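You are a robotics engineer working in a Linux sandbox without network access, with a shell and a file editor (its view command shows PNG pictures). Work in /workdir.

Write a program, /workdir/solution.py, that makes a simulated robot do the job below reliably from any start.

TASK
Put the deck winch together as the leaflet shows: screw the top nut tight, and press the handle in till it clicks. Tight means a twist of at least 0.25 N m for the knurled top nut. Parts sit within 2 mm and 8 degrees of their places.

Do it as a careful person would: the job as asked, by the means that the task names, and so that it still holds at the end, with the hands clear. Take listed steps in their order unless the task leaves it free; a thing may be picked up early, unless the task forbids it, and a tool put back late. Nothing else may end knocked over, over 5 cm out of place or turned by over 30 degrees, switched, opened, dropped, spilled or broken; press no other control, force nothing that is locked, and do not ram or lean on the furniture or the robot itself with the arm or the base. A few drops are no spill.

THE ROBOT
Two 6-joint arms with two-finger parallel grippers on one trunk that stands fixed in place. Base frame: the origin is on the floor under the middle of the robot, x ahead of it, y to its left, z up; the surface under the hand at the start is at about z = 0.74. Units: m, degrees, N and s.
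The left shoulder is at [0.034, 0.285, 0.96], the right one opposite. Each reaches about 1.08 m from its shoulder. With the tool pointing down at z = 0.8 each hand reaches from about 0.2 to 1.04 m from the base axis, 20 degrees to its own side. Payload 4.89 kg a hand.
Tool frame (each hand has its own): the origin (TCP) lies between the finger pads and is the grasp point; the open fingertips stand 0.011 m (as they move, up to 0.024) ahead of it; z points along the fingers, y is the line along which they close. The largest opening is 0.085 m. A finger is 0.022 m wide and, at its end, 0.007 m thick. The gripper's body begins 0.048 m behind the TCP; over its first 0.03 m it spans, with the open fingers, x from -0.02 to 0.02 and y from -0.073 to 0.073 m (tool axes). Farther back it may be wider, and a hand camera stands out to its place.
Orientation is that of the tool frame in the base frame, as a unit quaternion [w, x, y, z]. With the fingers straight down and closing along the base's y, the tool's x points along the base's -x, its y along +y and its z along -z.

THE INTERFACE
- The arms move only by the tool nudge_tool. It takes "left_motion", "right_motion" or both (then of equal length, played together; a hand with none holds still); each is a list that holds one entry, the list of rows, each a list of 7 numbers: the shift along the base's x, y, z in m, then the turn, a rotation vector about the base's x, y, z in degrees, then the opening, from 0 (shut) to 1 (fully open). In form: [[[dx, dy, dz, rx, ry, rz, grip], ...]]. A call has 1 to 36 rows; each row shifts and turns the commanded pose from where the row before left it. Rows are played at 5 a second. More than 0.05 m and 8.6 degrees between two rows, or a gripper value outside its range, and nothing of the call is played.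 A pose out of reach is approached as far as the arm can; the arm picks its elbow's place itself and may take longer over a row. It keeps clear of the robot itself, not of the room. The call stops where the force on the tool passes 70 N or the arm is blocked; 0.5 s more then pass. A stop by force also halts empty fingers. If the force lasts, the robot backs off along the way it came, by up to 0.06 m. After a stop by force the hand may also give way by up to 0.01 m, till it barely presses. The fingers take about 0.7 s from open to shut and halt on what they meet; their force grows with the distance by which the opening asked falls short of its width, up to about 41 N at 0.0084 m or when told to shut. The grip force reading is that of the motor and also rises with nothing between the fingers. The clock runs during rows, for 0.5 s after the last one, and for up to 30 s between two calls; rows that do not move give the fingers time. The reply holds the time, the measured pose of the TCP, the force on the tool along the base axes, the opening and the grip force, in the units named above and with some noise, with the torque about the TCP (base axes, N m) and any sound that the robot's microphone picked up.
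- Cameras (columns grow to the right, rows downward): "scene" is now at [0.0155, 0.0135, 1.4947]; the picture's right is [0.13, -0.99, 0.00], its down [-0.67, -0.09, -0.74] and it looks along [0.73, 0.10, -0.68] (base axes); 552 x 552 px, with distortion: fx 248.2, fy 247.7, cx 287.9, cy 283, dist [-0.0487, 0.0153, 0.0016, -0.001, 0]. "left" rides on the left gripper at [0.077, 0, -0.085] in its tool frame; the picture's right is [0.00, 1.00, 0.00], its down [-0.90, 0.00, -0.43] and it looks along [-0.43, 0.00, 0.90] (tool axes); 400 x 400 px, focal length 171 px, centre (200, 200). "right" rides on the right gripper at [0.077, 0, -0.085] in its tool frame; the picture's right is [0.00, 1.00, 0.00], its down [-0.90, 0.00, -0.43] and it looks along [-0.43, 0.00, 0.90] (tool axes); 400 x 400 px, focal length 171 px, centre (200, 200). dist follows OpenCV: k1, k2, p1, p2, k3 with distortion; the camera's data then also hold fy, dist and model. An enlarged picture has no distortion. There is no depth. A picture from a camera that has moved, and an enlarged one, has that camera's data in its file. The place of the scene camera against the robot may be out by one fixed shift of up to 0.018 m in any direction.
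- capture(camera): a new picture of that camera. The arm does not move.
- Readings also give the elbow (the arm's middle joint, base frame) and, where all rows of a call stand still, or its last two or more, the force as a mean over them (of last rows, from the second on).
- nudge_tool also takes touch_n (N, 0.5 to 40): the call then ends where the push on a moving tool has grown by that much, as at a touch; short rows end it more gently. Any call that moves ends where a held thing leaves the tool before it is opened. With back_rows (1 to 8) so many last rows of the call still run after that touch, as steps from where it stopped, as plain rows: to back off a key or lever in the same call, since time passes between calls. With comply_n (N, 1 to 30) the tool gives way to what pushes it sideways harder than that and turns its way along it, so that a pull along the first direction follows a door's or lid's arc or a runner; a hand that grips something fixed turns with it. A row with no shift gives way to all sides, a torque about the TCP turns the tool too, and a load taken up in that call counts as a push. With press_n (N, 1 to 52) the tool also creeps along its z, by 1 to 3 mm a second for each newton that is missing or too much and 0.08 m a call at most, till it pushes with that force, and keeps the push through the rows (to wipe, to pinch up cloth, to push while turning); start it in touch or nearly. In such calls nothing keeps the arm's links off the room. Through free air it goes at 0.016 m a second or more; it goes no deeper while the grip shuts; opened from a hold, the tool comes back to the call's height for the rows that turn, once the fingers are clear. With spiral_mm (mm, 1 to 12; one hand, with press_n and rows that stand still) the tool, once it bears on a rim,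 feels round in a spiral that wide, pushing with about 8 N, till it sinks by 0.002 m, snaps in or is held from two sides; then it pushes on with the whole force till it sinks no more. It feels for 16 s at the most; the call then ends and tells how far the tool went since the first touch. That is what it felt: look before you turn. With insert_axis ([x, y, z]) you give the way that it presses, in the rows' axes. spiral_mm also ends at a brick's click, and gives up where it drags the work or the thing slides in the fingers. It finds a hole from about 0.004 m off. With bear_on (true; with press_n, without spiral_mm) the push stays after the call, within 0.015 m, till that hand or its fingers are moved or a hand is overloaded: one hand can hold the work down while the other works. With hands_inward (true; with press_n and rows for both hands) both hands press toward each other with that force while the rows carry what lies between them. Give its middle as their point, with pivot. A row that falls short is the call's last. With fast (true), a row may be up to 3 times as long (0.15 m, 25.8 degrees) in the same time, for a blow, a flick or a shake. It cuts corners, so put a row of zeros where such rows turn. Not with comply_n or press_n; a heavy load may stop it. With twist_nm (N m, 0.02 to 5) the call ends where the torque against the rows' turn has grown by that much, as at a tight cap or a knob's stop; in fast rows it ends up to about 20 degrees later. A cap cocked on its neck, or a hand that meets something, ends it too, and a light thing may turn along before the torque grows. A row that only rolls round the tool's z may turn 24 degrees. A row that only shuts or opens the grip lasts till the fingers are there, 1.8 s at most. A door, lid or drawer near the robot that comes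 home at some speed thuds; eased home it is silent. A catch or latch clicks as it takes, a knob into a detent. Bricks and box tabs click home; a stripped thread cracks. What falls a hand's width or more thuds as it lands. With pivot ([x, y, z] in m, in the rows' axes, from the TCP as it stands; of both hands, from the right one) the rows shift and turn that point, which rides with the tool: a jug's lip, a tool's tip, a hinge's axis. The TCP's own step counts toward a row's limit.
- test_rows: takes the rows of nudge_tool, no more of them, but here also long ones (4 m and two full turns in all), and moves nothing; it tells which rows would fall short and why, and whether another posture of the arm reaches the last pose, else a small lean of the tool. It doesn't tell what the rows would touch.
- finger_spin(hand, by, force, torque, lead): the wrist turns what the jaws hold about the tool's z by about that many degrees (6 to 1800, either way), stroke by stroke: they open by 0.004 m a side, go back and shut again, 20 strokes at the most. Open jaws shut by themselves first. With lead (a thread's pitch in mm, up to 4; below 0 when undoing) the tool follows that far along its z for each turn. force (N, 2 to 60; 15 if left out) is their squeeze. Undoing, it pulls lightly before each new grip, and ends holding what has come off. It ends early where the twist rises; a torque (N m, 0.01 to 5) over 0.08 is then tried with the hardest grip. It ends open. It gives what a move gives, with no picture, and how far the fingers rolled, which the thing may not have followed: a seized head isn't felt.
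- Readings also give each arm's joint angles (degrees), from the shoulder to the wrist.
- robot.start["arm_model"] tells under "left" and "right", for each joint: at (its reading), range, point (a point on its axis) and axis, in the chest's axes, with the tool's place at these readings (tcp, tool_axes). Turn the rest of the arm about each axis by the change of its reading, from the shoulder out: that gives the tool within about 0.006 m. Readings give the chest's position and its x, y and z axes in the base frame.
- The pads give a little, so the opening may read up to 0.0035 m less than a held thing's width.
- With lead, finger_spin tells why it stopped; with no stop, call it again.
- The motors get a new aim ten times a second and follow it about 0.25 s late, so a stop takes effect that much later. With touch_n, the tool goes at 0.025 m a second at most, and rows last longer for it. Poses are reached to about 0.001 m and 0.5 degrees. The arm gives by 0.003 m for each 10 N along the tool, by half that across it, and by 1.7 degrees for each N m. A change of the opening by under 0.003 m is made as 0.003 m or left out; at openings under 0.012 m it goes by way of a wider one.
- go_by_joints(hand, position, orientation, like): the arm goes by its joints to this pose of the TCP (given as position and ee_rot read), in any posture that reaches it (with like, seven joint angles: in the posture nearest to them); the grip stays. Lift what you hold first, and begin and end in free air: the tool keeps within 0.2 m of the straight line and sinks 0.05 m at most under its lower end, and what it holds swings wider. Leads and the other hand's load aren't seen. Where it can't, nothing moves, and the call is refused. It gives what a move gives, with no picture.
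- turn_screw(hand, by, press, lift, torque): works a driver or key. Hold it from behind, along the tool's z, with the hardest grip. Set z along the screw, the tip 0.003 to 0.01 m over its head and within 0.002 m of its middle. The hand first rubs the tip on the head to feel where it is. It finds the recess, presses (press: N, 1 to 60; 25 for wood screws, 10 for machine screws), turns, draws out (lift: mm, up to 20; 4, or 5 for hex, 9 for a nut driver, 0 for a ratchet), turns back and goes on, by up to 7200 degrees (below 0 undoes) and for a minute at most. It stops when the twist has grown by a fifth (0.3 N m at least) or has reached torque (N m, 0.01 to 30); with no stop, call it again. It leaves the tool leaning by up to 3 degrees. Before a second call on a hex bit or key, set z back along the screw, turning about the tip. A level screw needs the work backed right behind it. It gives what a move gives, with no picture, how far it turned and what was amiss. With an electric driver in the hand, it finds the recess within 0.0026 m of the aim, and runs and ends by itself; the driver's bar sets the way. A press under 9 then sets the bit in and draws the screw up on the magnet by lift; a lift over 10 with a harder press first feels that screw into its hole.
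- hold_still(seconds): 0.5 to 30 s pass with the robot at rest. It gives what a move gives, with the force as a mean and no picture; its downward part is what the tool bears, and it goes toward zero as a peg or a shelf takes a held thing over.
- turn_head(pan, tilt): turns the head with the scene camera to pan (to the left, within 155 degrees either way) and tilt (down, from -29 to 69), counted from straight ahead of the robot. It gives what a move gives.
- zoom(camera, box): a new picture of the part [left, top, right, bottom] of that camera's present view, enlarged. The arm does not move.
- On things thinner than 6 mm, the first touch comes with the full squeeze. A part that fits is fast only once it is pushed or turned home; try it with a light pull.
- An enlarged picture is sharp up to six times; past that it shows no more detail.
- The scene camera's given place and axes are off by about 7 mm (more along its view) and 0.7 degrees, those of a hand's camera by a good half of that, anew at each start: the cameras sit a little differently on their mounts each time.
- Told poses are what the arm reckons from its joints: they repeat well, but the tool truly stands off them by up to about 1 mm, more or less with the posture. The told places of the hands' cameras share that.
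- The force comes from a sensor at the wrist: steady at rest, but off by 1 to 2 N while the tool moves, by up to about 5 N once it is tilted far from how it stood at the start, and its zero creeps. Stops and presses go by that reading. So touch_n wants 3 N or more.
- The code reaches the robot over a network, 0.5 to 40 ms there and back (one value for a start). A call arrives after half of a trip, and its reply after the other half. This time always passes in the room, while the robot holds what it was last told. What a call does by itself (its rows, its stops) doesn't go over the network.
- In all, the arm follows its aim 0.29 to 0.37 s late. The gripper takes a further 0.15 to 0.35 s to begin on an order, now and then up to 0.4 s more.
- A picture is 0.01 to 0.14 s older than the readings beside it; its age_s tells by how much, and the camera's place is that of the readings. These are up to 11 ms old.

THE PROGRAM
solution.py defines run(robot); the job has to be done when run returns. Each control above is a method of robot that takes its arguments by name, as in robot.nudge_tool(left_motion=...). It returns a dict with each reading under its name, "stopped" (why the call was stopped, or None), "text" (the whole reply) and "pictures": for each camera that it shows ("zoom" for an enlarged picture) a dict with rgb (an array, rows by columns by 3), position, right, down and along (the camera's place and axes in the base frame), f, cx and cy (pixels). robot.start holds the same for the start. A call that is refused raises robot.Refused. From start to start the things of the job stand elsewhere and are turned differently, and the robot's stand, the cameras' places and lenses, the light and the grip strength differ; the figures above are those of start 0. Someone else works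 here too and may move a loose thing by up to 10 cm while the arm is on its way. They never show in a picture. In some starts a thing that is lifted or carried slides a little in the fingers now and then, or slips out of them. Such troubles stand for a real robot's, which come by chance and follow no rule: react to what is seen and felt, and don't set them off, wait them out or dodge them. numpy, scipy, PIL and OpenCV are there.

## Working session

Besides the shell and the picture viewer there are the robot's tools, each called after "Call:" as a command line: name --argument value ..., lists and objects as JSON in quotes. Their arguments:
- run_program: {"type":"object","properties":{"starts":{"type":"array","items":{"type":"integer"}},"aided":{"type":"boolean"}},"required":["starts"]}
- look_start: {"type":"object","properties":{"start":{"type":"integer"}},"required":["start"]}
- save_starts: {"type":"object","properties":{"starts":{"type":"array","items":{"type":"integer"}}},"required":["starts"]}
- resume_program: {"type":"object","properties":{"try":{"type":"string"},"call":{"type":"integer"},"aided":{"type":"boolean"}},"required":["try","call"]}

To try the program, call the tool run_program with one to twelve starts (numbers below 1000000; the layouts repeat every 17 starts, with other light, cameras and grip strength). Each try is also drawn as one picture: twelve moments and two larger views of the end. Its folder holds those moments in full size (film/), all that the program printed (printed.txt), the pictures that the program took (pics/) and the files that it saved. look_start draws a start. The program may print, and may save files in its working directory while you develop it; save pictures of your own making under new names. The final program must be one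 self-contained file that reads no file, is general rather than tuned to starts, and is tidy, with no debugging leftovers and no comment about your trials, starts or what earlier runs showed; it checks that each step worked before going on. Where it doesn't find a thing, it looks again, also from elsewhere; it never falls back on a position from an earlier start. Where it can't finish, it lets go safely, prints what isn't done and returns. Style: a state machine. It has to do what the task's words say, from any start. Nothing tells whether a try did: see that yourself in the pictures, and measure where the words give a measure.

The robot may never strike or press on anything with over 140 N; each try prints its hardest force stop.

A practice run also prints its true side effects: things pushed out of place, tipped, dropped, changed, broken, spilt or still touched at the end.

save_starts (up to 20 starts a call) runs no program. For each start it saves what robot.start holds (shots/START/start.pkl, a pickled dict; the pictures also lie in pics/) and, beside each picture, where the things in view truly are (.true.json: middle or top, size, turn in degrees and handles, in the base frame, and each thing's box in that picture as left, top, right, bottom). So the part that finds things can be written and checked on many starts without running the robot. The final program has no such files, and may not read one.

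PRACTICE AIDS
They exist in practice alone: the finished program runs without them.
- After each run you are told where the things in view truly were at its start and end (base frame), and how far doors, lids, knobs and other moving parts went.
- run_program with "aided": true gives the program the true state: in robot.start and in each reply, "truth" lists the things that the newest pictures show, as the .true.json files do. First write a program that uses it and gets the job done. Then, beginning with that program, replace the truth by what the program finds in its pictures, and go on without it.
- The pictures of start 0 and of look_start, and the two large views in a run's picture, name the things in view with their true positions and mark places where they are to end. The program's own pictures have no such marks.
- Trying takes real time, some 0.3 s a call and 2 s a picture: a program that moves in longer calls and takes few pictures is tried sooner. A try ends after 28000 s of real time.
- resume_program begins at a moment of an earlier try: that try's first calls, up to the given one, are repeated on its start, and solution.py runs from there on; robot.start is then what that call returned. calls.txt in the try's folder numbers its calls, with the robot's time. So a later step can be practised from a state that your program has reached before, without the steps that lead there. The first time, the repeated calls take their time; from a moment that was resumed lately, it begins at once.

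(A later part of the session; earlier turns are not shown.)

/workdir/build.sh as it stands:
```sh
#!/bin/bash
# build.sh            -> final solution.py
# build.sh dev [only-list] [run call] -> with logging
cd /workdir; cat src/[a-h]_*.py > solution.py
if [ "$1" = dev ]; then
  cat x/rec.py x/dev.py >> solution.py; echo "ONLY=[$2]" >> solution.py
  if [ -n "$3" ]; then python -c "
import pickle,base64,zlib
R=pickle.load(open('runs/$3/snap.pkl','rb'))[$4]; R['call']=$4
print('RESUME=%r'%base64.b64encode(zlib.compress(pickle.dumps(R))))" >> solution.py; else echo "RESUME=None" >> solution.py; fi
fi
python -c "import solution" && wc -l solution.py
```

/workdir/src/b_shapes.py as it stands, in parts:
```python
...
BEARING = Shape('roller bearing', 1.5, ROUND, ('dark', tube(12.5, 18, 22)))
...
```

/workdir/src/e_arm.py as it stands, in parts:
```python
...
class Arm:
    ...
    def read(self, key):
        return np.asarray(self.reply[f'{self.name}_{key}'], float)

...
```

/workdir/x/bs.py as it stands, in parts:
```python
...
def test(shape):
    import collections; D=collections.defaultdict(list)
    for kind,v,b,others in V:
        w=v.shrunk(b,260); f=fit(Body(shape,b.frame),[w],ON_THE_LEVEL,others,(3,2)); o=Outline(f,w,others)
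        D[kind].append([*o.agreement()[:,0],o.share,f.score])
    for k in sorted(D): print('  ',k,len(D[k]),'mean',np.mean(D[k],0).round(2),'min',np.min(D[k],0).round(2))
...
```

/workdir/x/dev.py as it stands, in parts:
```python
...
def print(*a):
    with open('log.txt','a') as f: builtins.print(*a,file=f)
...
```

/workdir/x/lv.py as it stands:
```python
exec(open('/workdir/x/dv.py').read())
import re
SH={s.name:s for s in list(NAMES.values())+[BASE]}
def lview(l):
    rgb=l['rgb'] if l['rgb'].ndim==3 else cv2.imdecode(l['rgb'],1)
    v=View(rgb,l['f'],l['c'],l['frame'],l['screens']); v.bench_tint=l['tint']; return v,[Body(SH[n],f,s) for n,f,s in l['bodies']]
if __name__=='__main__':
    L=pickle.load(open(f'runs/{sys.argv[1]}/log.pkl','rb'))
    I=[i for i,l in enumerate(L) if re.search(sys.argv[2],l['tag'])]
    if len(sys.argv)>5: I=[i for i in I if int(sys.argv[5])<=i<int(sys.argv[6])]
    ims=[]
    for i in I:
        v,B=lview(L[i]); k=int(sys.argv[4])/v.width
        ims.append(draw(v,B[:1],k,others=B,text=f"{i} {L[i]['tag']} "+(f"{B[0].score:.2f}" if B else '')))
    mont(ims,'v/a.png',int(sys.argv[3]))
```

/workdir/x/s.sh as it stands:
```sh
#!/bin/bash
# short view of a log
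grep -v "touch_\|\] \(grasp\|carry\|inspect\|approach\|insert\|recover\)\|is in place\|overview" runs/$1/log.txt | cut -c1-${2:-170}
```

```bash
cd /workdir && cat > /tmp/t.py <<'E'
exec(open('x/bs.py').read())
test(BEARING)
import collections
for (k,v,b,o),l in zip(V,S):
    if k.startswith('lying'): print(l['run'],k,round(b.score,2))
E
python /tmp/t.py; grep -h "DROP" -A6 runs/01[34]_*/log.txt | grep "DROP\|known\|study" | cut -c1-150
```

```text
   seat-obl 16 mean [0.73 0.72 0.65 0.68] min [0.64 0.49 0.59 0.54]
   seat-top 4 mean [0.82 0.7  0.89 0.74] min [0.78 0.69 0.86 0.7 ]
   table-obl 30 mean [0.78 0.94 0.96 0.89] min [0.71 0.82 0.91 0.78]
   table-top 29 mean [0.77 0.99 0.99 0.91] min [0.68 0.95 0.96 0.83]
   DROP 98 stopped in row 9 (left hand): the held t [0.7486, -0.0698, 0.9114] [0.4613, -0.4741, 1.1279] 0.0 0.0852
   known gear axle 1.07 [ 671.8 -113.8  754. ] yaw 3 tilt 0 err [-0.2  0.2  0. ] tt 0
   study gear axle 0.93 [663.  246.8 754. ] yaw 166 tilt 0 err [0.  0.8 0. ] tt 0
   DROP 237 stopped in row 5 (right hand): the held  [0.4609, 0.4742, 1.128] [0.8879, -0.1711, 0.8187] 0.024 0.0
   known pawl 1.00 [ 896.6 -167.1  750. ] yaw -154 tilt 0 err [ 0.6 -0.1  0. ] tt 0
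   study pawl 0.91 [ 896.7 -167.1  750. ] yaw -153 tilt 0 err [ 0.7 -0.1  0. ] tt 0
   DROP 354 stopped in row 7 (right hand): the held  [0.461, 0.4739, 1.1275] [0.6251, -0.3832, 0.8738] 0.0412 0.0484
   known drum 0.77 [ 621.6 -375.5  784. ] yaw 9 tilt 0 err [0.6 0.5 0. ] tt 0
   study drum 0.81 [ 621.7 -375.4  784. ] yaw -24 tilt 0 err [0.7 0.6 0. ] tt 0
   DROP 121 stopped in row 6 (right hand): the held  [0.4604, 0.4734, 1.1291] [0.6736, 0.0047, 0.826] 0.0851 0.0
   known gear axle 0.80 [684.6  25.7 746.7] yaw -14 tilt 90 err [ 0.6 -0.3  1.7] tt 90
   study gear axle 0.86 [684.6  25.6 745. ] yaw 77 tilt 90 err [ 0.6 -0.4 -0. ] tt 90
   DROP 242 stopped in row 3 (left hand): the held t [0.8754, 0.3206, 0.7874] [0.4608, -0.4742, 1.1274] 0.0304 0.0244
   study thrust washer 0.87 [880.2 314.7 764.4] yaw 74 tilt 27 err [0.2 0.7 0.4] tt 28
   DROP 318 stopped in row 6 (left hand): the held t [0.7028, 0.0541, 0.9103] [0.4611, -0.4737, 1.1274] 0.024 0.0432
   known roller bearing 0.59 [649.9  59.5 751. ] yaw 8 tilt 0 err [-0.1  0.5  0. ] tt 0
   study roller bearing 0.62 [649.8  59.4 751. ] yaw -63 tilt 0 err [-0.2  0.4  0. ] tt 0
   DROP 98 stopped in row 11 (left hand): the held  [0.7872, 0.0594, 0.9031] [0.4614, -0.4735, 1.128] 0.0 0.0853
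   known gear axle 0.68 [783.8  65.4 761.6] yaw -105 tilt 94 err [-0.2  0.4  0.6] tt 80
   study gear axle 0.86 [685.1 -30.8 754. ] yaw -179 tilt 0 err [0.1 1.2 0. ] tt 0
   DROP 146 stopped in row 17 (left hand): the held  [0.5862, -0.0329, 0.8521] [0.4614, -0.4734, 1.1281] 0.0275 0.0853
   known gear axle 0.59 [785.8  65.3 759. ] yaw -131 tilt 90 
   known top nut 0.97 [392.4  91.7 746. ] yaw -1 tilt 0 err [-0.6  0.7  0. ] tt 0
   DROP 469 stopped in row 30 (right hand): the held [0.4612, 0.4728, 1.1276] [0.5548, -0.02, 0.8004] 0.058 0.0
   known handle 1.00 [537.   -6.5 753.9] yaw 169 tilt 91 err [-0.   0.5 -1.1] tt 88
   study handle 0.89 [537.2  -6.5 753.4] yaw 169 tilt 89 err [ 0.2  0.5 -1.6] tt 88
   DROP 484 stopped in row 9 (right hand): the held  [0.4613, 0.4728, 1.1276] [0.4333, 0.0039, 1.0308] 0.058 0.0145
   known handle 0.98 [506.9 -43.8 753.4] yaw 150 tilt 90 err [-0.1  0.2 -1.6] tt 88
   study handle 0.95 [507.3 -43.8 754.5] yaw 149 tilt 88 err [ 0.3  0.2 -0.5] tt 88
   DROP 514 stopped in row 6 (left hand): the held t [0.4869, -0.0686, 0.8162] [0.4613, -0.4733, 1.1285] 0.0145 0.0145
   known handle 0.98 [540.   -1.8 754.1] yaw -149 tilt 90 err [ 0.   0.2 -0.9] tt 88
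   study handle 0.95 [540.4  -1.8 753.6] yaw -149 tilt 89 err [ 0.4  0.2 -1.4] tt 88
   DROP 98 stopped in row 15 (left hand): the held  [0.7875, 0.0235, 0.9091] [0.4608, -0.4733, 1.1279] 0.0 0.0851
   known gear axle 0.94 [791.8  80.  766. ] yaw -13 tilt 0 err [-0.2  0.  -0. ] tt 0
   study gear axle 0.94 [878.2  22.2 754. ] yaw 174 tilt 0 err [0.2 0.2 0. ] tt 0
   DROP 175 stopped in row 20 (right hand): the held [0.4611, 0.4737, 1.1286] [0.6062, 0.0021, 0.9715] 0.0353 0.0065
   known pawl 0.87 [ 748.  -298.2  745.4] yaw 169 tilt 91 err [ 0.  -0.2  0.4] tt 90
   study pawl 0.82 [ 677.6 -137.1  750. ] yaw -61 tilt 0 err [-0.4 -0.1  0. ] tt 0
   DROP 175 stopped in row 6 (right hand): the held  [0.4616, 0.4735, 1.1285] [0.6649, -0.1333, 0.9567] 0.0354 0.0061
   known pawl 1.10 [ 625.  -110.7  764. ] yaw -87 tilt 0 err [0.  0.3 0. ] tt 0
   study pawl 0.94 [ 654.7 -335.6  750. ] yaw 130 tilt 0 err [-0.3  0.4  0. ] tt 0
   DROP 300 stopped in row 12 (left hand): the held  [0.6895, -0.1499, 0.9271] [0.4614, -0.4742, 1.1286] 0.0245 0.0415
   study None err [-0.1  0.4 34. ] tt 0
```

```bash
cd /workdir && ./build.sh dev
```

```text
1928 solution.py
```

Call:
run_program --starts '[5,8,12,13,15,16]' --aided true

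```text
start 5: the program ran to its end; ended at 1197 s after 424 calls; force stops 0; side effects: none; picture: runs/015_start5/film.png
truly, at the start (base frame, m): gear axle middle [0.656, 0.058, 0.754], turned -93.0 degrees; winch gear middle [0.836, 0.522, 0.747], turned -167.0 degrees; winch pawl middle [0.726, 0.027, 0.75], turned -169.0 degrees; roller bearing middle [0.846, -0.132, 0.751], turned 140.0 degrees; gear axle middle [0.736, -0.014, 0.754], turned -134.0 degrees; winch gear middle [0.81, 0.444, 0.747], turned 158.0 degrees; roller bearing middle [0.789, -0.056, 0.751], turned 8.0 degrees; thrust washer middle [0.885, 0.328, 0.763], turned -84.0 degrees; bearing spacer middle [0.992, 0.053, 0.746], turned 174.0 degrees; winch drum middle [0.687, -0.214, 0.784], turned 95.0 degrees; top ring middle [0.892, 0.236, 0.765], turned -84.0 degrees; knurled top nut middle [0.687, 0.232, 0.746], turned 69.0 degrees; winch handle middle [0.878, -0.369, 0.756], turned 97.0 degrees; winch parts board middle [0.843, 0.271, 0.753], turned -84.0 degrees
truly, at the end (base frame, m): gear axle middle [0.84, 0.018, 0.778], turned -48.0 degrees; winch pawl middle [0.873, 0.046, 0.774], turned -90.0 degrees; roller bearing middle [0.84, 0.05, 0.84], turned 152.0 degrees; gear axle middle [0.84, 0.082, 0.778], turned 176.0 degrees; roller bearing middle [0.84, 0.05, 0.806], turned 62.0 degrees; thrust washer middle [0.84, 0.05, 0.792], turned -129.0 degrees; bearing spacer middle [0.84, 0.05, 0.823], turned 174.0 degrees; winch drum middle [0.84, 0.05, 0.809], turned 123.0 degrees; top ring middle [0.84, 0.05, 0.857], turned -93.0 degrees; knurled top nut middle [0.84, 0.05, 0.867], turned 94.0 degrees; winch handle middle [0.841, -0.027, 0.908], turned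 -90.0 degrees; anchor down button middle [0.58, -0.696, 0.778], slid to -0.0 (shut 0.0, open 0.003)
truly, parts that move: anchor down button slides from 0 (shut) to 3 (open) mm: -0 at the start, -0 to -0 on the way, -0 at the end
left 0

start 8: the program ran to its end; ended at 1120 s after 404 calls; force stops 0; side effects: none; picture: runs/015_start8/film.png
truly, at the start (base frame, m): winch gear middle [0.446, 0.303, 0.747], turned 56.0 degrees; winch pawl middle [0.653, 0.44, 0.75], turned -121.0 degrees; roller bearing middle [0.558, 0.016, 0.751], turned 119.0 degrees; gear axle middle [0.58, 0.094, 0.754], turned 146.0 degrees; winch gear middle [0.478, 0.178, 0.747], turned -123.0 degrees; roller bearing middle [0.595, -0.141, 0.751], turned -170.0 degrees; thrust washer middle [0.752, 0.312, 0.763], turned -92.0 degrees; bearing spacer middle [0.699, -0.082, 0.746], turned 120.0 degrees; winch drum middle [0.632, -0.292, 0.784], turned -111.0 degrees; top ring middle [0.745, 0.221, 0.765], turned -92.0 degrees; knurled top nut middle [0.821, 0.059, 0.746], turned 83.0 degrees; winch handle middle [0.765, -0.411, 0.798], turned -91.0 degrees; winch parts board middle [0.702, 0.262, 0.753], turned -92.0 degrees
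truly, at the end (base frame, m): winch gear middle [0.69, 0.082, 0.781], turned -7.0 degrees; roller bearing middle [0.69, 0.05, 0.806], turned 130.0 degrees; gear axle middle [0.69, 0.018, 0.778], turned -178.0 degrees; winch gear middle [0.69, 0.018, 0.781], turned -99.0 degrees; roller bearing middle [0.69, 0.05, 0.84], turned -152.0 degrees; thrust washer middle [0.69, 0.05, 0.792], turned -140.0 degrees; bearing spacer middle [0.69, 0.05, 0.823], turned 139.0 degrees; winch drum middle [0.69, 0.049, 0.809], turned -80.0 degrees; top ring middle [0.689, 0.05, 0.857], turned -104.0 degrees; knurled top nut middle [0.69, 0.05, 0.867], turned 138.0 degrees; winch handle middle [0.691, -0.027, 0.908], turned -89.0 degrees; anchor down button middle [0.43, -0.696, 0.778], slid to -0.0 (shut 0.0, open 0.003)
truly, parts that move: anchor down button slides from 0 (shut) to 3 (open) mm: -0 at the start, -0 to -0 on the way, -0 at the end
left 0

start 12: the program ran to its end; ended at 1332 s after 481 calls; force stops 0; side effects: none; picture: runs/015_start12/film.png
truly, at the start (base frame, m): gear axle middle [0.528, 0.162, 0.754], turned -73.0 degrees; winch gear middle [0.511, 0.09, 0.747], turned 6.0 degrees; winch pawl middle [0.678, -0.137, 0.75], turned -60.0 degrees; roller bearing middle [0.574, -0.163, 0.751], turned 108.0 degrees; gear axle middle [0.525, -0.096, 0.754], turned 34.0 degrees; winch gear middle [0.501, 0.207, 0.747], turned -40.0 degrees; winch pawl middle [0.5, 0.04, 0.75], turned 136.0 degrees; roller bearing middle [0.497, -0.007, 0.751], turned -81.0 degrees; thrust washer middle [0.708, 0.267, 0.763], turned -90.0 degrees; bearing spacer middle [0.841, -0.017, 0.746], turned 70.0 degrees; winch drum middle [0.536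, -0.385, 0.784], turned 38.0 degrees; top ring middle [0.705, 0.175, 0.765], turned -90.0 degrees; knurled top nut middle [0.776, -0.013, 0.746], turned -105.0 degrees; winch handle middle [0.699, -0.411, 0.755], turned -106.0 degrees; winch parts board middle [0.66, 0.215, 0.753], turned -90.0 degrees; handle rest middle [0.714, -0.295, 0.754], turned -103.0 degrees
truly, at the end (base frame, m): winch gear middle [0.64, 0.031, 0.781], turned 51.0 degrees; winch pawl middle [0.673, -0.005, 0.774], turned -90.0 degrees; roller bearing middle [0.64, 0.0, 0.84], turned 104.0 degrees; gear axle middle [0.64, 0.032, 0.778], turned -2.0 degrees; winch gear middle [0.64, -0.031, 0.781], turned 99.0 degrees; winch pawl middle [0.607, 0.005, 0.774], turned 90.0 degrees; roller bearing middle [0.64, 0.0, 0.806], turned -83.0 degrees; thrust washer middle [0.64, 0.0, 0.792], turned -133.0 degrees; winch drum middle [0.639, 0.0, 0.809], turned 74.0 degrees; top ring middle [0.64, 0.0, 0.857], turned -106.0 degrees; knurled top nut middle [0.64, 0.0, 0.867], turned -49.0 degrees; winch handle middle [0.64, -0.077, 0.908], turned -90.0 degrees
truly, parts that move: anchor down button slides from 0 (shut) to 3 (open) mm: -0 at the start, -0 to -0 on the way, -0 at the end
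left 0

start 13: the program ran to its end; ended at 1302 s after 444 calls; force stops 0; side effects: none; picture: runs/015_start13/film.png
truly, at the start (base frame, m): gear axle middle [0.447, 0.09, 0.754], turned -62.0 degrees; winch gear middle [0.454, 0.034, 0.747], turned -76.0 degrees; winch pawl middle [0.84, -0.051, 0.75], turned 92.0 degrees; roller bearing middle [0.663, -0.4, 0.751], turned 4.0 degrees; gear axle middle [0.725, 0.29, 0.754], turned 125.0 degrees; winch gear middle [0.755, 0.363, 0.747], turned 86.0 degrees; winch pawl middle [0.813, -0.135, 0.75], turned -87.0 degrees; roller bearing middle [0.764, -0.198, 0.751], turned 89.0 degrees; thrust washer middle [0.758, 0.217, 0.763], turned -90.0 degrees; bearing spacer middle [0.898, -0.017, 0.746], turned -110.0 degrees; winch drum middle [0.56, -0.207, 0.784], turned -88.0 degrees; top ring middle [0.755, 0.125, 0.765], turned -90.0 degrees; knurled top nut middle [0.617, 0.342, 0.746], turned -96.0 degrees; winch handle middle [0.61, -0.028, 0.755], turned 97.0 degrees; winch parts board middle [0.71, 0.165, 0.753], turned -90.0 degrees; handle rest middle [0.775, -0.36, 0.754], turned -90.0 degrees
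truly, at the end (base frame, m): gear axle middle [0.69, -0.082, 0.778], turned -20.0 degrees; winch gear middle [0.691, -0.082, 0.781], turned -38.0 degrees; winch pawl middle [0.657, -0.046, 0.774], turned 90.0 degrees; gear axle middle [0.69, -0.018, 0.778], turned 53.0 degrees; winch gear middle [0.69, -0.019, 0.781], turned -9.0 degrees; winch pawl middle [0.723, -0.054, 0.774], turned -90.0 degrees; roller bearing middle [0.69, -0.05, 0.84], turned 104.0 degrees; thrust washer middle [0.69, -0.05, 0.792], turned -130.0 degrees; winch drum middle [0.691, -0.05, 0.809], turned -88.0 degrees; top ring middle [0.69, -0.05, 0.857], turned -107.0 degrees; knurled top nut middle [0.69, -0.05, 0.867], turned -89.0 degrees; winch handle middle [0.69, -0.127, 0.908], turned -90.0 degrees
truly, parts that move: anchor down button slides from 0 (shut) to 3 (open) mm: -0 at the start, -0 to -0 on the way, -0 at the end
left 0

start 15: the program ran to its end; ended at 1200 s after 415 calls; force stops 0; side effects: none; picture: runs/015_start15/film.png
truly, at the start (base frame, m): gear axle middle [0.488, 0.117, 0.754], turned -67.0 degrees; winch gear middle [0.494, 0.163, 0.747], turned 56.0 degrees; winch pawl middle [0.695, -0.263, 0.75], turned -77.0 degrees; roller bearing middle [0.432, -0.076, 0.751], turned -57.0 degrees; gear axle middle [0.567, -0.213, 0.754], turned 44.0 degrees; winch gear middle [0.727, 0.335, 0.747], turned 85.0 degrees; roller bearing middle [0.611, -0.355, 0.751], turned -24.0 degrees; thrust washer middle [0.722, 0.153, 0.763], turned -91.0 degrees; bearing spacer middle [0.8, -0.097, 0.746], turned 79.0 degrees; winch drum middle [0.54, -0.519, 0.784], turned -175.0 degrees; top ring middle [0.718, 0.061, 0.765], turned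 -91.0 degrees; knurled top nut middle [0.869, -0.141, 0.746], turned 137.0 degrees; winch handle middle [0.578, -0.105, 0.755], turned 98.0 degrees; handle rest middle [0.775, -0.46, 0.754], turned -90.0 degrees; winch parts board middle [0.673, 0.102, 0.753], turned -91.0 degrees; leaflet middle [0.928, -0.448, 0.873], turned -93.0 degrees
truly, at the end (base frame, m): gear axle middle [0.69, -0.182, 0.778], turned -36.0 degrees; winch gear middle [0.69, -0.181, 0.781], turned 80.0 degrees; winch pawl middle [0.657, -0.145, 0.774], turned 90.0 degrees; roller bearing middle [0.69, -0.15, 0.84], turned -40.0 degrees; gear axle middle [0.69, -0.118, 0.778], turned -113.0 degrees; winch gear middle [0.69, -0.118, 0.781], turned -9.0 degrees; thrust washer middle [0.69, -0.15, 0.792], turned -117.0 degrees; bearing spacer middle [0.69, -0.15, 0.823], turned 78.0 degrees; winch drum middle [0.69, -0.149, 0.809], turned -136.0 degrees; top ring middle [0.69, -0.149, 0.857], turned -97.0 degrees; knurled top nut middle [0.69, -0.15, 0.867], turned -179.0 degrees; winch handle middle [0.69, -0.227, 0.908], turned -90.0 degrees
truly, parts that move: anchor down button slides from 0 (shut) to 3 (open) mm: -0 at the start, -0 to -0 on the way, -0 at the end
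left 0

start 16: the program ran to its end; ended at 1264 s after 469 calls; force stops 0; side effects: none; picture: runs/015_start16/film.png
truly, at the start (base frame, m): winch gear middle [0.551, 0.249, 0.747], turned 151.0 degrees; winch pawl middle [0.537, -0.084, 0.75], turned -72.0 degrees; roller bearing middle [0.563, -0.155, 0.751], turned 153.0 degrees; gear axle middle [0.594, 0.064, 0.754], turned 148.0 degrees; winch gear middle [0.51, -0.025, 0.747], turned -170.0 degrees; winch pawl middle [0.655, -0.336, 0.75], turned 130.0 degrees; roller bearing middle [0.835, -0.098, 0.751], turned 97.0 degrees; thrust washer middle [0.758, 0.117, 0.763], turned -90.0 degrees; bearing spacer middle [0.624, -0.469, 0.746], turned 66.0 degrees; winch drum middle [0.528, -0.272, 0.784], turned 30.0 degrees; top ring middle [0.755, 0.025, 0.765], turned -90.0 degrees; knurled top nut middle [0.614, -0.006, 0.754], turned 79.0 degrees; winch handle middle [0.783, -0.376, 0.792], turned -76.0 degrees; winch parts board middle [0.71, 0.065, 0.753], turned -90.0 degrees; handle rest middle [0.775, -0.46, 0.754], turned -90.0 degrees
truly, at the end (base frame, m): winch gear middle [0.69, -0.119, 0.781], turned 81.0 degrees; winch pawl middle [0.657, -0.146, 0.774], turned 90.0 degrees; roller bearing middle [0.69, -0.15, 0.806], turned 164.0 degrees; winch gear middle [0.69, -0.182, 0.781], turned -129.0 degrees; winch pawl middle [0.723, -0.154, 0.774], turned -91.0 degrees; roller bearing middle [0.69, -0.15, 0.84], turned 116.0 degrees; thrust washer middle [0.69, -0.15, 0.792], turned -120.0 degrees; winch drum middle [0.69, -0.151, 0.809], turned 44.0 degrees; top ring middle [0.69, -0.15, 0.857], turned -94.0 degrees; knurled top nut middle [0.69, -0.15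, 0.867], turned 103.0 degrees; winch handle middle [0.69, -0.227, 0.908], turned -90.0 degrees
truly, parts that move: anchor down button slides from 0 (shut) to 3 (open) mm: -0 at the start, -0 to -0 on the way, -0 at the end
left 0
```

```bash
cd /workdir && cp solution.py keep/v015.py; for s in 5 8 12 13 15 16; do echo "== $s"; grep -h "Setback\|DROP\|survey\|SHORT\|cal \|gauged\|load False\|sits False" runs/015_start$s/log.txt | cut -c1-170; done
```

```text
== 5
   cal True 43 [840.5  49.9 740. ] -0.00 [ 2.57 -0.45 -1.23  0.56] [-2.55 -4.52  1.44  0.56]
   survey ['0.83', '0.63', '0.89', '0.38']
   gauged 0.68 [ 1.61  0.11 -1.09  0.64 -4.31  0.45] err [-0.5  0.2  0.5] tt 4
   418 SHORT [ 16.  58.  33.  91.  90. -73.] [-0.3 -0.1 -9.4 -0.  -0.  -0. ] F [2.1 0.1 1.2] M [ 0.01  0.29 -0.01] w 0.0 31.6 
== 8
   cal True 39 [690.1  50.  740. ] 0.03 [-2.58  2.95  2.8   0.38] [ 0.29  3.76 -3.73  0.38]
   survey ['0.86', '0.44', '0.87', '0.51']
   DROP 238 stopped in row 4 (left hand): the held t [0.683, 0.0573, 0.8212] [0.4613, -0.4729, 1.1272] 0.024 0.0244
Setback: the thrust washer slipped out of the hand.
   gauged 0.73 [ 0.56  0.05 -0.09  0.   -0.19  0.6 ] err [ 0.1 -0.1  0.1] tt 0
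   398 SHORT [ 27.  44.  60. 104.  90. -63.] [ -0.3    0.2  -18.3    0.08   0.41   0.  ] F [ 0.  -0.3  0.2] M [ 0.03  0.   -0.03] w 0.0 26.7 
== 12
   cal True 42 [639.7   0.4 740. ] 0.03 [ 3.67  2.16 -2.32  0.46] [ 2.55 -2.31 -4.1   0.46]
   survey ['0.90', '0.48', '0.85', '0.52']
   DROP 142 stopped in row 8 (left hand): the held t [0.6261, 0.0903, 0.8145] [0.4611, -0.4745, 1.1283] 0.0164 0.0177
Setback: the gear slipped out of the hand.
   sits False 0.38 [-0.    0.   -1.07  1.58  2.81 -0.28] err [-0.3  1.4  0. ] tt 0
Setback: the gear does not show in its seat.
   DROP 183 stopped in row 5 (right hand): the held  [0.4621, 0.4738, 1.1283] [0.5667, 0.1037, 0.9599] 0.0164 0.0161
Setback: the gear slipped out of the hand.
   DROP 277 stopped in row 4 (left hand): the held t [0.58, -0.1372, 0.87] [0.4616, -0.4749, 1.129] 0.0236 0.0245
Setback: the roller bearing slipped out of the hand.
   DROP 333 stopped in row 7 (left hand): the held t [0.561, -0.1447, 0.8186] [0.4612, -0.4749, 1.1281] 0.0236 0.0412
Setback: the roller bearing slipped out of the hand.
   sits False 0.71 [ 0.   -0.    2.85  0.58  0.6   7.85] err [-0.3  0.4  0. ] tt 0
Setback: the roller bearing does not show in its seat.
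   gauged 0.68 [ 0.5  -0.46  1.05 -0.22  6.91  0.05] err [-0.1  0.3 -0. ] tt 7
   475 SHORT [ 25.  34.  76. 110.  90. -65.] [  0.71   0.01 -17.4   -0.08   0.57  -0.08] F [-0.8  0.3 -0.2] M [-0.03 -0.12  0.01] w 0.0 32.1 
== 13
   cal True 42 [690.  -49.7 740. ] 0.11 [ 0.95 -4.7   4.87  0.16] [ 2.13  2.16 -2.82  0.16]
   survey ['0.76', '0.46', '0.92', '0.44']
   sits False 0.00 [0. 0. 0. 0. 0. 0.] err [0.  0.2 0. ] tt 0
Setback: the pawl does not show in its seat.
   sits False 0.92 [-0.    0.   -2.12 -2.21 -0.08  3.62] err [0.  0.3 0. ] tt 0
Setback: the bearing spacer does not show in its seat.
   sits False 0.82 [-0.    0.    4.16 -0.88 -0.36  1.79] err [-1.   0.3  0. ] tt 0
Setback: the drum does not show in its seat.
   gauged 0.68 [-0.25 -0.03 -0.83 -0.74  2.44  0.67] err [ 0.1  0.9 -0.2] tt 3
   437 SHORT [ 27.  43.  60. 103.  90. -63.] [ -0.1   -0.1  -18.2    0.08   0.57  -0.  ] F [-0.6  0.   0.6] M [ 0.02 -0.09 -0.02] w 0.0 33.7 
== 15
   cal True 43 [ 690.2 -149.9  740. ] -0.01 [-2.47 -0.7   5.32  0.17] [-1.05  1.76  1.36  0.17]
   survey ['0.60', '0.86', '0.82', '0.45']
   gauged 0.82 [ 0.95  0.47 -0.17  0.37 -0.88 -0.11] err [ 0.6 -0.  -0.1] tt 1
   408 SHORT [ 33.  55.  39.  93.  90. -57.] [  0.01   0.1  -11.4   -0.     0.65  -0.  ] F [ 0.8 -0.4 -0.6] M [0.07 0.13 0.  ] w 0.0 29.6 
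== 16
   cal True 45 [ 690.1 -149.4  740. ] -0.01 [ 8.98  4.71 -2.68  0.19] [-5.07 -0.86  7.06  0.19]
   survey ['0.79', '0.54', '0.85', '0.53']
   DROP 242 stopped in row 7 (right hand): the held  [0.4619, 0.4733, 1.1272] [0.8359, -0.0977, 0.8244] 0.0503 0.0245
Setback: the roller bearing slipped out of the hand.
   DROP 297 stopped in row 6 (right hand): the held  [0.4623, 0.4733, 1.1271] [0.837, -0.1022, 0.817] 0.0428 0.0235
Setback: the roller bearing slipped out of the hand.
   DROP 311 stopped in row 7 (right hand): the held  [0.4624, 0.4733, 1.1271] [0.8417, -0.1055, 0.8183] 0.0428 0.0235
Setback: the roller bearing slipped out of the hand.
   sits False 0.86 [ 0.    0.    1.83 -0.39 -0.2   1.27] err [0.1 1.6 0. ] tt 0
Setback: the drum does not show in its seat.
   415 SHORT [ 55.  23.  74. 121. 123.  48.] [ 3.95 48.69 52.21  1.1   1.31  1.13] F [1.8 0.9 1.5] M [-0.09  0.29 -0.03] w 59.2 0.1 
Setback: the left arm was stopped on its way: the arm fell short.
   gauged 0.64 [-0.48 -0.54 -0.82 -0.19  0.15 -0.19] err [0.4 1.  0.7] tt 0
   462 SHORT [ 33.  55.  40.  94.  90. -57.] [ -0.12   0.11 -19.2    0.08   0.57  -0.  ] F [0.6 0.1 0.3] M [ 0.    0.04 -0.01] w 0.0 40.8 
```

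View /workdir/runs/015_start16/film.png

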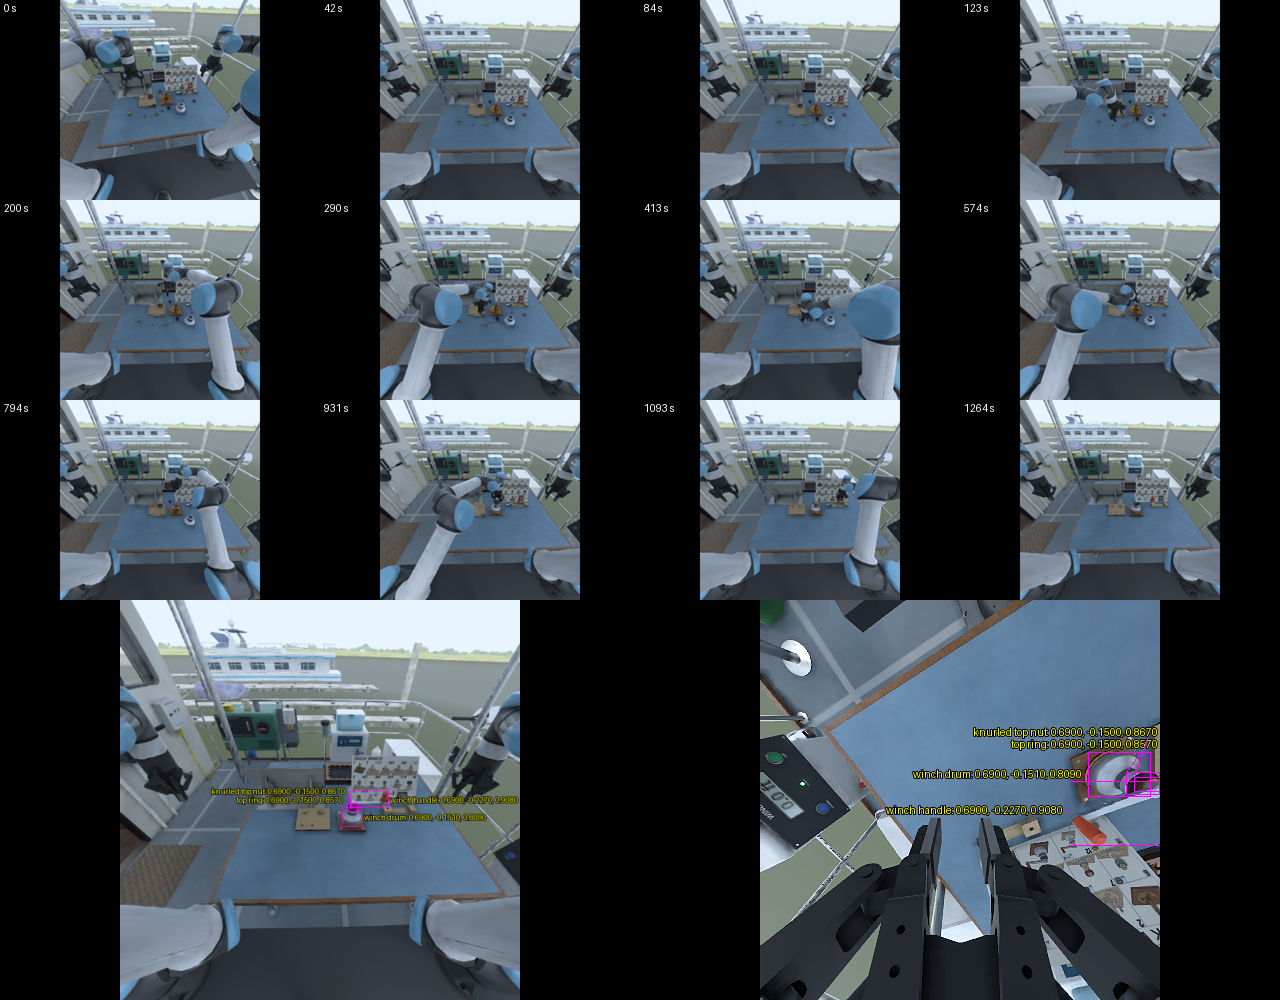

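```bash
cd /workdir && grep -n -B22 -A14 "415 SHORT" runs/015_start16/log.txt | cut -c1-200; sed -n '410,420p' runs/015_start16/calls.txt | cut -c1-260
```

```text
259-[388 t967 r910 c90] carry top nut
260-   load True 0.87 [-0.17  0.07 -0.14  0.   -0.42 -0.09] nominal err [-0.3  0.8 -0.4] tt 0
261-[390 t972 r915 c90] insert top nut
262-   391 touch_=4 [-0.09  0.08 14.88 -0.2   0.13  0.28] F [ 0.2 -0.4  0.2] M [ 0.06 -0.01  0.  ] w 40.1 51.0 
263-   392 touch_=4 [-0.28 -0.12  9.48 -0.2   0.13  0.28] F [ 0.1 -0.1  0.2] M [ 0.01 -0.04  0.02] w 40.1 51.1 
264-   393 touch_=4 [-0.38  0.08  5.88 -0.2   0.13  0.28] F [-0.6  0.8 -0.3] M [ 0.11 -0.02  0.02] w 40.1 51.1 
265-   394 touch_=4 [-0.38  0.08  5.88 -0.2   0.13  0.28] F [ 0.2 -0.4  1.1] M [ 0.11 -0.06  0.02] w 40.1 50.8 ['stopped in row 5 (left hand): TOUCH']
266-[394 t979 r921 c90] screw_nut top nut
267-   395 press_=5 [-0.38  0.18  5.88 -0.2   0.13  0.28] F [-0.3 -0.1  4.8] M [ 0.13 -0.04  0.02] w 40.1 51.6 
268-   396 by=720 force=20 torque=0.42 lead=2 [-0.07 -0.23  2.98 -0.05 -0.63  0.98] F [0.4 0.1 0.9] M [0.01 0.03 0.01] w 59.8 0.1 ['fingers rolled: 720.0', 'strokes: 6']
269-   397 by=720 force=20 torque=0.42 lead=2 [ -0.67  -0.13   1.49   1.05  -0.27 -92.67] F [ 0.9 -0.3  1.1] M [0.05 0.1  0.01] w 59.2 0.0 ['fingers rolled: 283.0', 'strokes: 4', 'stopped: the twist a
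270-[399 t1068 r996 c90] inspect top nut
271-   sits True 0.78 [-0.   -0.    0.15  0.77  2.13  3.06] err [0.1 0.6 0.3] tt 0
272-The top nut is in place.
273-[400 t1068 r997 c90] locate handle
274-   study handle 0.79 [ 782.6 -375.2  792.9] yaw -76 tilt 0 err [-0.4  0.8  0.9] tt 0
275-[405 t1083 r1008 c91] approach handle
276-   plan right pick lean 0 put lean 0 w 26.4 cost 0.60 0.06 0.00 goal 0.0 
277-[408 t1090 r1012 c91] grasp handle
278-   409 touch_=6 [-0.32  0.43  0.09 -0.1   0.08  0.04] F [-1.7 -0.8  0. ] M [ 0.12 -0.24  0.01] w 43.2 0.1 
279-[411 t1098 r1019 c91] carry handle
280-[412 t1102 r1023 c91] gauge handle
281:   415 SHORT [ 55.  23.  74. 121. 123.  48.] [ 3.95 48.69 52.21  1.1   1.31  1.13] F [1.8 0.9 1.5] M [-0.09  0.29 -0.03] w 59.2 0.1 
282-Setback: the left arm was stopped on its way: the arm fell short.
283-[415 t1110 r1032 c91] recover handle
284-[415 t1110 r1032 c91] put_aside handle
285-[417 t1123 r1045 c92] set_down handle
286-   418 touch_=4 [ 0.27 -0.13  5.89 -0.06  0.13 -0.21] F [-1.3 -0.7 -1.1] M [ 0.04 -0.26  0.01] w 25.8 50.6 
287-   419 touch_=4 [ 0.48 -0.32 -2.11  0.17  0.47 -0.22] F [-1.5 -0.5 -0.5] M [ 0.21 -0.11 -0.02] w 25.8 50.4 ['stopped in row 12 (right hand): TOUCH']
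288-[421 t1131 r1053 c92] locate handle
289-   study handle 0.86 [497.8 240.9 781.1] yaw -46 tilt 8 err [-0.2 -0.1  0.1] tt 8
290-[427 t1147 r1065 c93] approach handle
291-   plan right pick lean 8 put lean 0 w 20.5 cost 0.00 0.23 0.17 goal 0.0 
292-[432 t1162 r1075 c93] grasp handle
293-   433 touch_=6 [ 0.33 -0.21  0.67 -0.23  0.25  0.11] F [-1.6  0.2  0.2] M [-0.02 -0.24 -0.02] w 36.7 0.1 
294-[435 t1170 r1081 c93] carry handle
295-[436 t1176 r1087 c93] gauge handle
410 1095.5 s nudge_tool
411 1097.6 s nudge_tool
412 1101.7 s nudge_tool
413 1101.7 s zoom
414 1109.1 s nudge_tool
415 1110.3 s nudge_tool
416 1117.3 s nudge_tool
417 1122.9 s nudge_tool
418 1125.0 s nudge_tool
419 1127.9 s nudge_tool
420 1129.8 s nudge_tool
```

```bash
cd /workdir && x/s.sh 015_start12 150 | sed -n '22,110p'
```

```text
   known gear axle 1.02 [527.2 162.7 754. ] yaw -13 tilt 0 err [-0.8  0.7  0. ] tt 0
   known pawl 1.02 [499.7  40.4 750. ] yaw 136 tilt 0 err [-0.3  0.4  0. ] tt 0
[90 t227 r252 c55] locate gear axle
   study gear axle 0.92 [524.3 -95.8 754. ] yaw -24 tilt 0 err [-0.7  0.2  0. ] tt 0
   plan left pick lean 0 put lean 0 w 10.0 cost 0.17 0.00 0.41 goal 0.0 
   load True 0.88 [ 0.   -0.68  0.    1.    0.13  0.1 ] nominal err [-0.7  0.  -0.1] tt 0
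   sits True 0.91 [-0.   -0.   -0.27  0.81 -1.62 -2.69] err [-0.3  0.4  0. ] tt 0
[110 t279 r300 c58] locate gear axle
   study gear axle 0.91 [526.8 162.8 754. ] yaw -114 tilt 0 err [-1.2  0.8  0. ] tt 0
   plan right pick lean 0 put lean 0 w 10.0 cost 0.17 0.01 0.41 goal 0.0 
   load True 0.77 [-0.3  -0.16 -0.23  0.21  0.32 -0.09] nominal err [-0.4  0.5 -0.3] tt 0
   sits True 0.98 [ 0.   -0.    1.09  0.8  -0.17  2.44] err [-0.3  0.4  0. ] tt 0
[130 t330 r345 c61] locate gear
   study gear 0.97 [500.6 207.3 747. ] yaw -1 tilt 0 err [-0.4  0.3  0. ] tt 0
   plan left pick lean 0 put lean 0 w 28.2 cost 0.17 0.01 0.12 goal 0.0 
   DROP 142 stopped in row 8 (left hand): the held t [0.6261, 0.0903, 0.8145] [0.4611, -0.4745, 1.1283] 0.0164 0.0177
Setback: the gear slipped out of the hand.
[142 t366 r374 c63] search gear
   known gear 1.06 [599.5 129.4 759. ] yaw -7 tilt 0 err [-0.5  0.4  0. ] tt 0
[146 t373 r381 c64] locate gear
   study gear 1.00 [510.1  90.7 747. ] yaw 15 tilt 0 err [-0.9  0.7  0. ] tt 0
   plan right pick lean 10 put lean 10 w 28.2 cost 0.17 0.02 0.21 goal 0.0 
   load True 0.88 [-0.18 -0.03 -0.13  0.08 -0.57  0.13] nominal err [-0.  -0.1 -0.9] tt 0
   sits False 0.38 [-0.    0.   -1.07  1.58  2.81 -0.28] err [-0.3  1.4  0. ] tt 0
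Setback: the gear does not show in its seat.
[166 t423 r424 c66] locate gear
   study gear 0.79 [640.1  31.9 781. ] yaw -0 tilt 0 err [0.1 0.9 0. ] tt 0
[170 t431 r432 c67] locate gear
   study gear 1.01 [599.5 128.7 759. ] yaw -7 tilt 0 err [-0.5 -0.3  0. ] tt 0
   plan right pick lean 0 put lean 0 w 28.2 cost 0.17 0.30 0.12 goal 0.0 
   DROP 183 stopped in row 5 (right hand): the held  [0.4621, 0.4738, 1.1283] [0.5667, 0.1037, 0.9599] 0.0164 0.0161
Setback: the gear slipped out of the hand.
[183 t472 r467 c70] search gear
   known gear 1.05 [558.1  91.4 747. ] yaw 0 tilt 0 err [0.1 0.4 0. ] tt 180
[187 t478 r473 c71] locate gear
   study gear 0.98 [558.1  91.4 747. ] yaw 0 tilt 0 err [0.1 0.4 0. ] tt 180
   plan left pick lean 10 put lean 10 w 28.2 cost 0.17 0.15 0.25 goal 0.0 
   load True 0.84 [ 0.28 -0.38  0.21 -0.07 -0.76 -0.66] nominal err [-0.5 -0.1  0.3] tt 180
   sits True 0.47 [ 0.    0.   -0.59  0.46 -2.37 -0.51] err [-0.3 -0.6  0. ] tt 180
[207 t529 r520 c73] locate pawl
   study pawl 0.88 [ 677.3 -136.1  750. ] yaw -61 tilt 0 err [-0.7  0.9  0. ] tt 0
   plan right pick lean 20 put lean 20 w 17.6 cost 0.43 0.06 0.49 goal 0.0 
   load True 0.90 [ 0.01 -0.1   0.01 -0.44 -0.07 -0.7 ] nominal err [ 0.   0.5 -0. ] tt 0
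   sits True 0.98 [ 0.    0.    1.78  4.28 -3.29  1.13] err [-0.3  1.2  0. ] tt 0
[226 t577 r561 c75] locate pawl
   study pawl 0.88 [499.9  40.4 750. ] yaw 136 tilt 0 err [-0.1  0.4  0. ] tt 0
   plan right pick lean 10 put lean 10 w 17.6 cost 0.17 0.06 0.38 goal 0.0 
   load True 0.74 [ 0.   -0.04  0.   -0.    0.15  0.7 ] nominal err [0.  0.4 0.2] tt 0
   sits True 0.71 [-0.    0.    0.65 -0.77 -2.77 -1.05] err [-0.3 -0.3  0. ] tt 0
[244 t619 r598 c78] locate thrust washer
   study thrust washer 0.96 [707.6 266.7 763.5] yaw 29 tilt 0 err [-0.4 -0.3  0.5] tt 0
   plan left pick lean 30 put lean 30 w 42.5 cost 0.70 0.00 0.37 goal 0.0 
   load True 0.66 [ 0.11 -0.55  0.08 -0.48 -0.44  0.24] nominal err [ 0.1  0.1 -0.3] tt 0
   sits True 0.86 [ 0.   -0.    0.36 -1.45 -2.64  2.22] err [-0.3  0.4  0.5] tt 0
[264 t673 r645 c81] locate roller bearing
   study roller bearing 0.88 [ 573.3 -162.7  751. ] yaw -52 tilt 0 err [-0.7  0.3  0. ] tt 0
   plan left pick lean 0 put lean 0 w 36.0 cost 0.10 0.00 0.28 goal 0.0 
   DROP 277 stopped in row 4 (left hand): the held t [0.58, -0.1372, 0.87] [0.4616, -0.4749, 1.129] 0.0236 0.0245
Setback: the roller bearing slipped out of the hand.
[277 t714 r678 c83] search roller bearing
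   known roller bearing 0.91 [ 561. -144.  751.] yaw 1 tilt 0 err [-1.  0.  0.] tt 0
[281 t720 r683 c84] locate roller bearing
   study roller bearing 0.89 [496.7  -6.4 751. ] yaw -27 tilt 0 err [-0.3  0.6  0. ] tt 0
   plan right pick lean 0 put lean 0 w 36.0 cost 0.10 0.01 0.28 goal 0.0 
   load True 0.84 [-0.21 -0.06 -0.15 -0.19 -1.17  0.08] nominal err [ 0.2 -0.1  0.4] tt 0
   sits True 0.82 [ 0.    0.    0.32  0.81 -1.63  1.65] err [-0.3  0.4  0. ] tt 0
[301 t775 r733 c86] locate bearing spacer
   study bearing spacer 1.01 [839.8 -16.5 746. ] yaw -23 tilt 0 err [-1.2  0.5  0. ] tt 0
   plan right pick lean 0 put lean 0 w 34.0 cost 0.00 0.01 0.33 goal 0.0 
   load True 0.89 [-0.44 -0.12 -0.32 -0.19 -1.65  0.05] nominal err [-0.1  0.3 -0.1] tt 0
   sits True 0.91 [ 0.   -0.    0.3  -0.05  0.11 -3.74] err [-0.3  0.4  0. ] tt 0
[322 t842 r789 c89] locate roller bearing
   study roller bearing 0.88 [ 561.4 -143.9  751. ] yaw 9 tilt 0 err [-0.6  0.1  0. ] tt 0
   plan left pick lean 0 put lean 0 w 36.0 cost 0.00 0.00 0.01 goal 0.0 
   DROP 333 stopped in row 7 (left hand): the held t [0.561, -0.1447, 0.8186] [0.4612, -0.4749, 1.1281] 0.0236 0.0412
Setback: the roller bearing slipped out of the hand.
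[333 t872 r810 c90] search roller bearing
   known roller bearing 0.89 [ 565.7 -147.9  751. ] yaw -5 tilt 0 err [-0.3  0.1  0. ] tt 0
[337 t878 r816 c91] locate roller bearing
   study roller bearing 0.82 [ 565.7 -148.   751. ] yaw -45 tilt 0 err [-0.3 -0.   0. ] tt 0
   plan right pick lean 0 put lean 0 w 36.0 cost 0.00 0.00 0.01 goal 0.0 
   load True 0.83 [-0.49 -0.12 -0.37  0.13 -1.23 -0.05] nominal err [-0.6  0.3 -0.3] tt 0
   sits False 0.71 [ 0.   -0.    2.85  0.58  0.6   7.85] err [-0.3  0.4  0. ] tt 0
Setback: the roller bearing does not show in its seat.
[357 t927 r859 c92] locate roller bearing
   study roller bearing 0.78 [640.1   0.7 840.9] yaw -50 tilt 0 err [0.1 0.7 0.9] tt 0
[361 t937 r868 c94] locate drum
   study drum 0.84 [ 536.4 -384.6  784. ] yaw 69 tilt 0 err [0.4 0.4 0. ] tt 0
   plan right pick lean 0 put lean 0 w 60.0 cost 0.00 0.01 0.01 goal 0.0 
```

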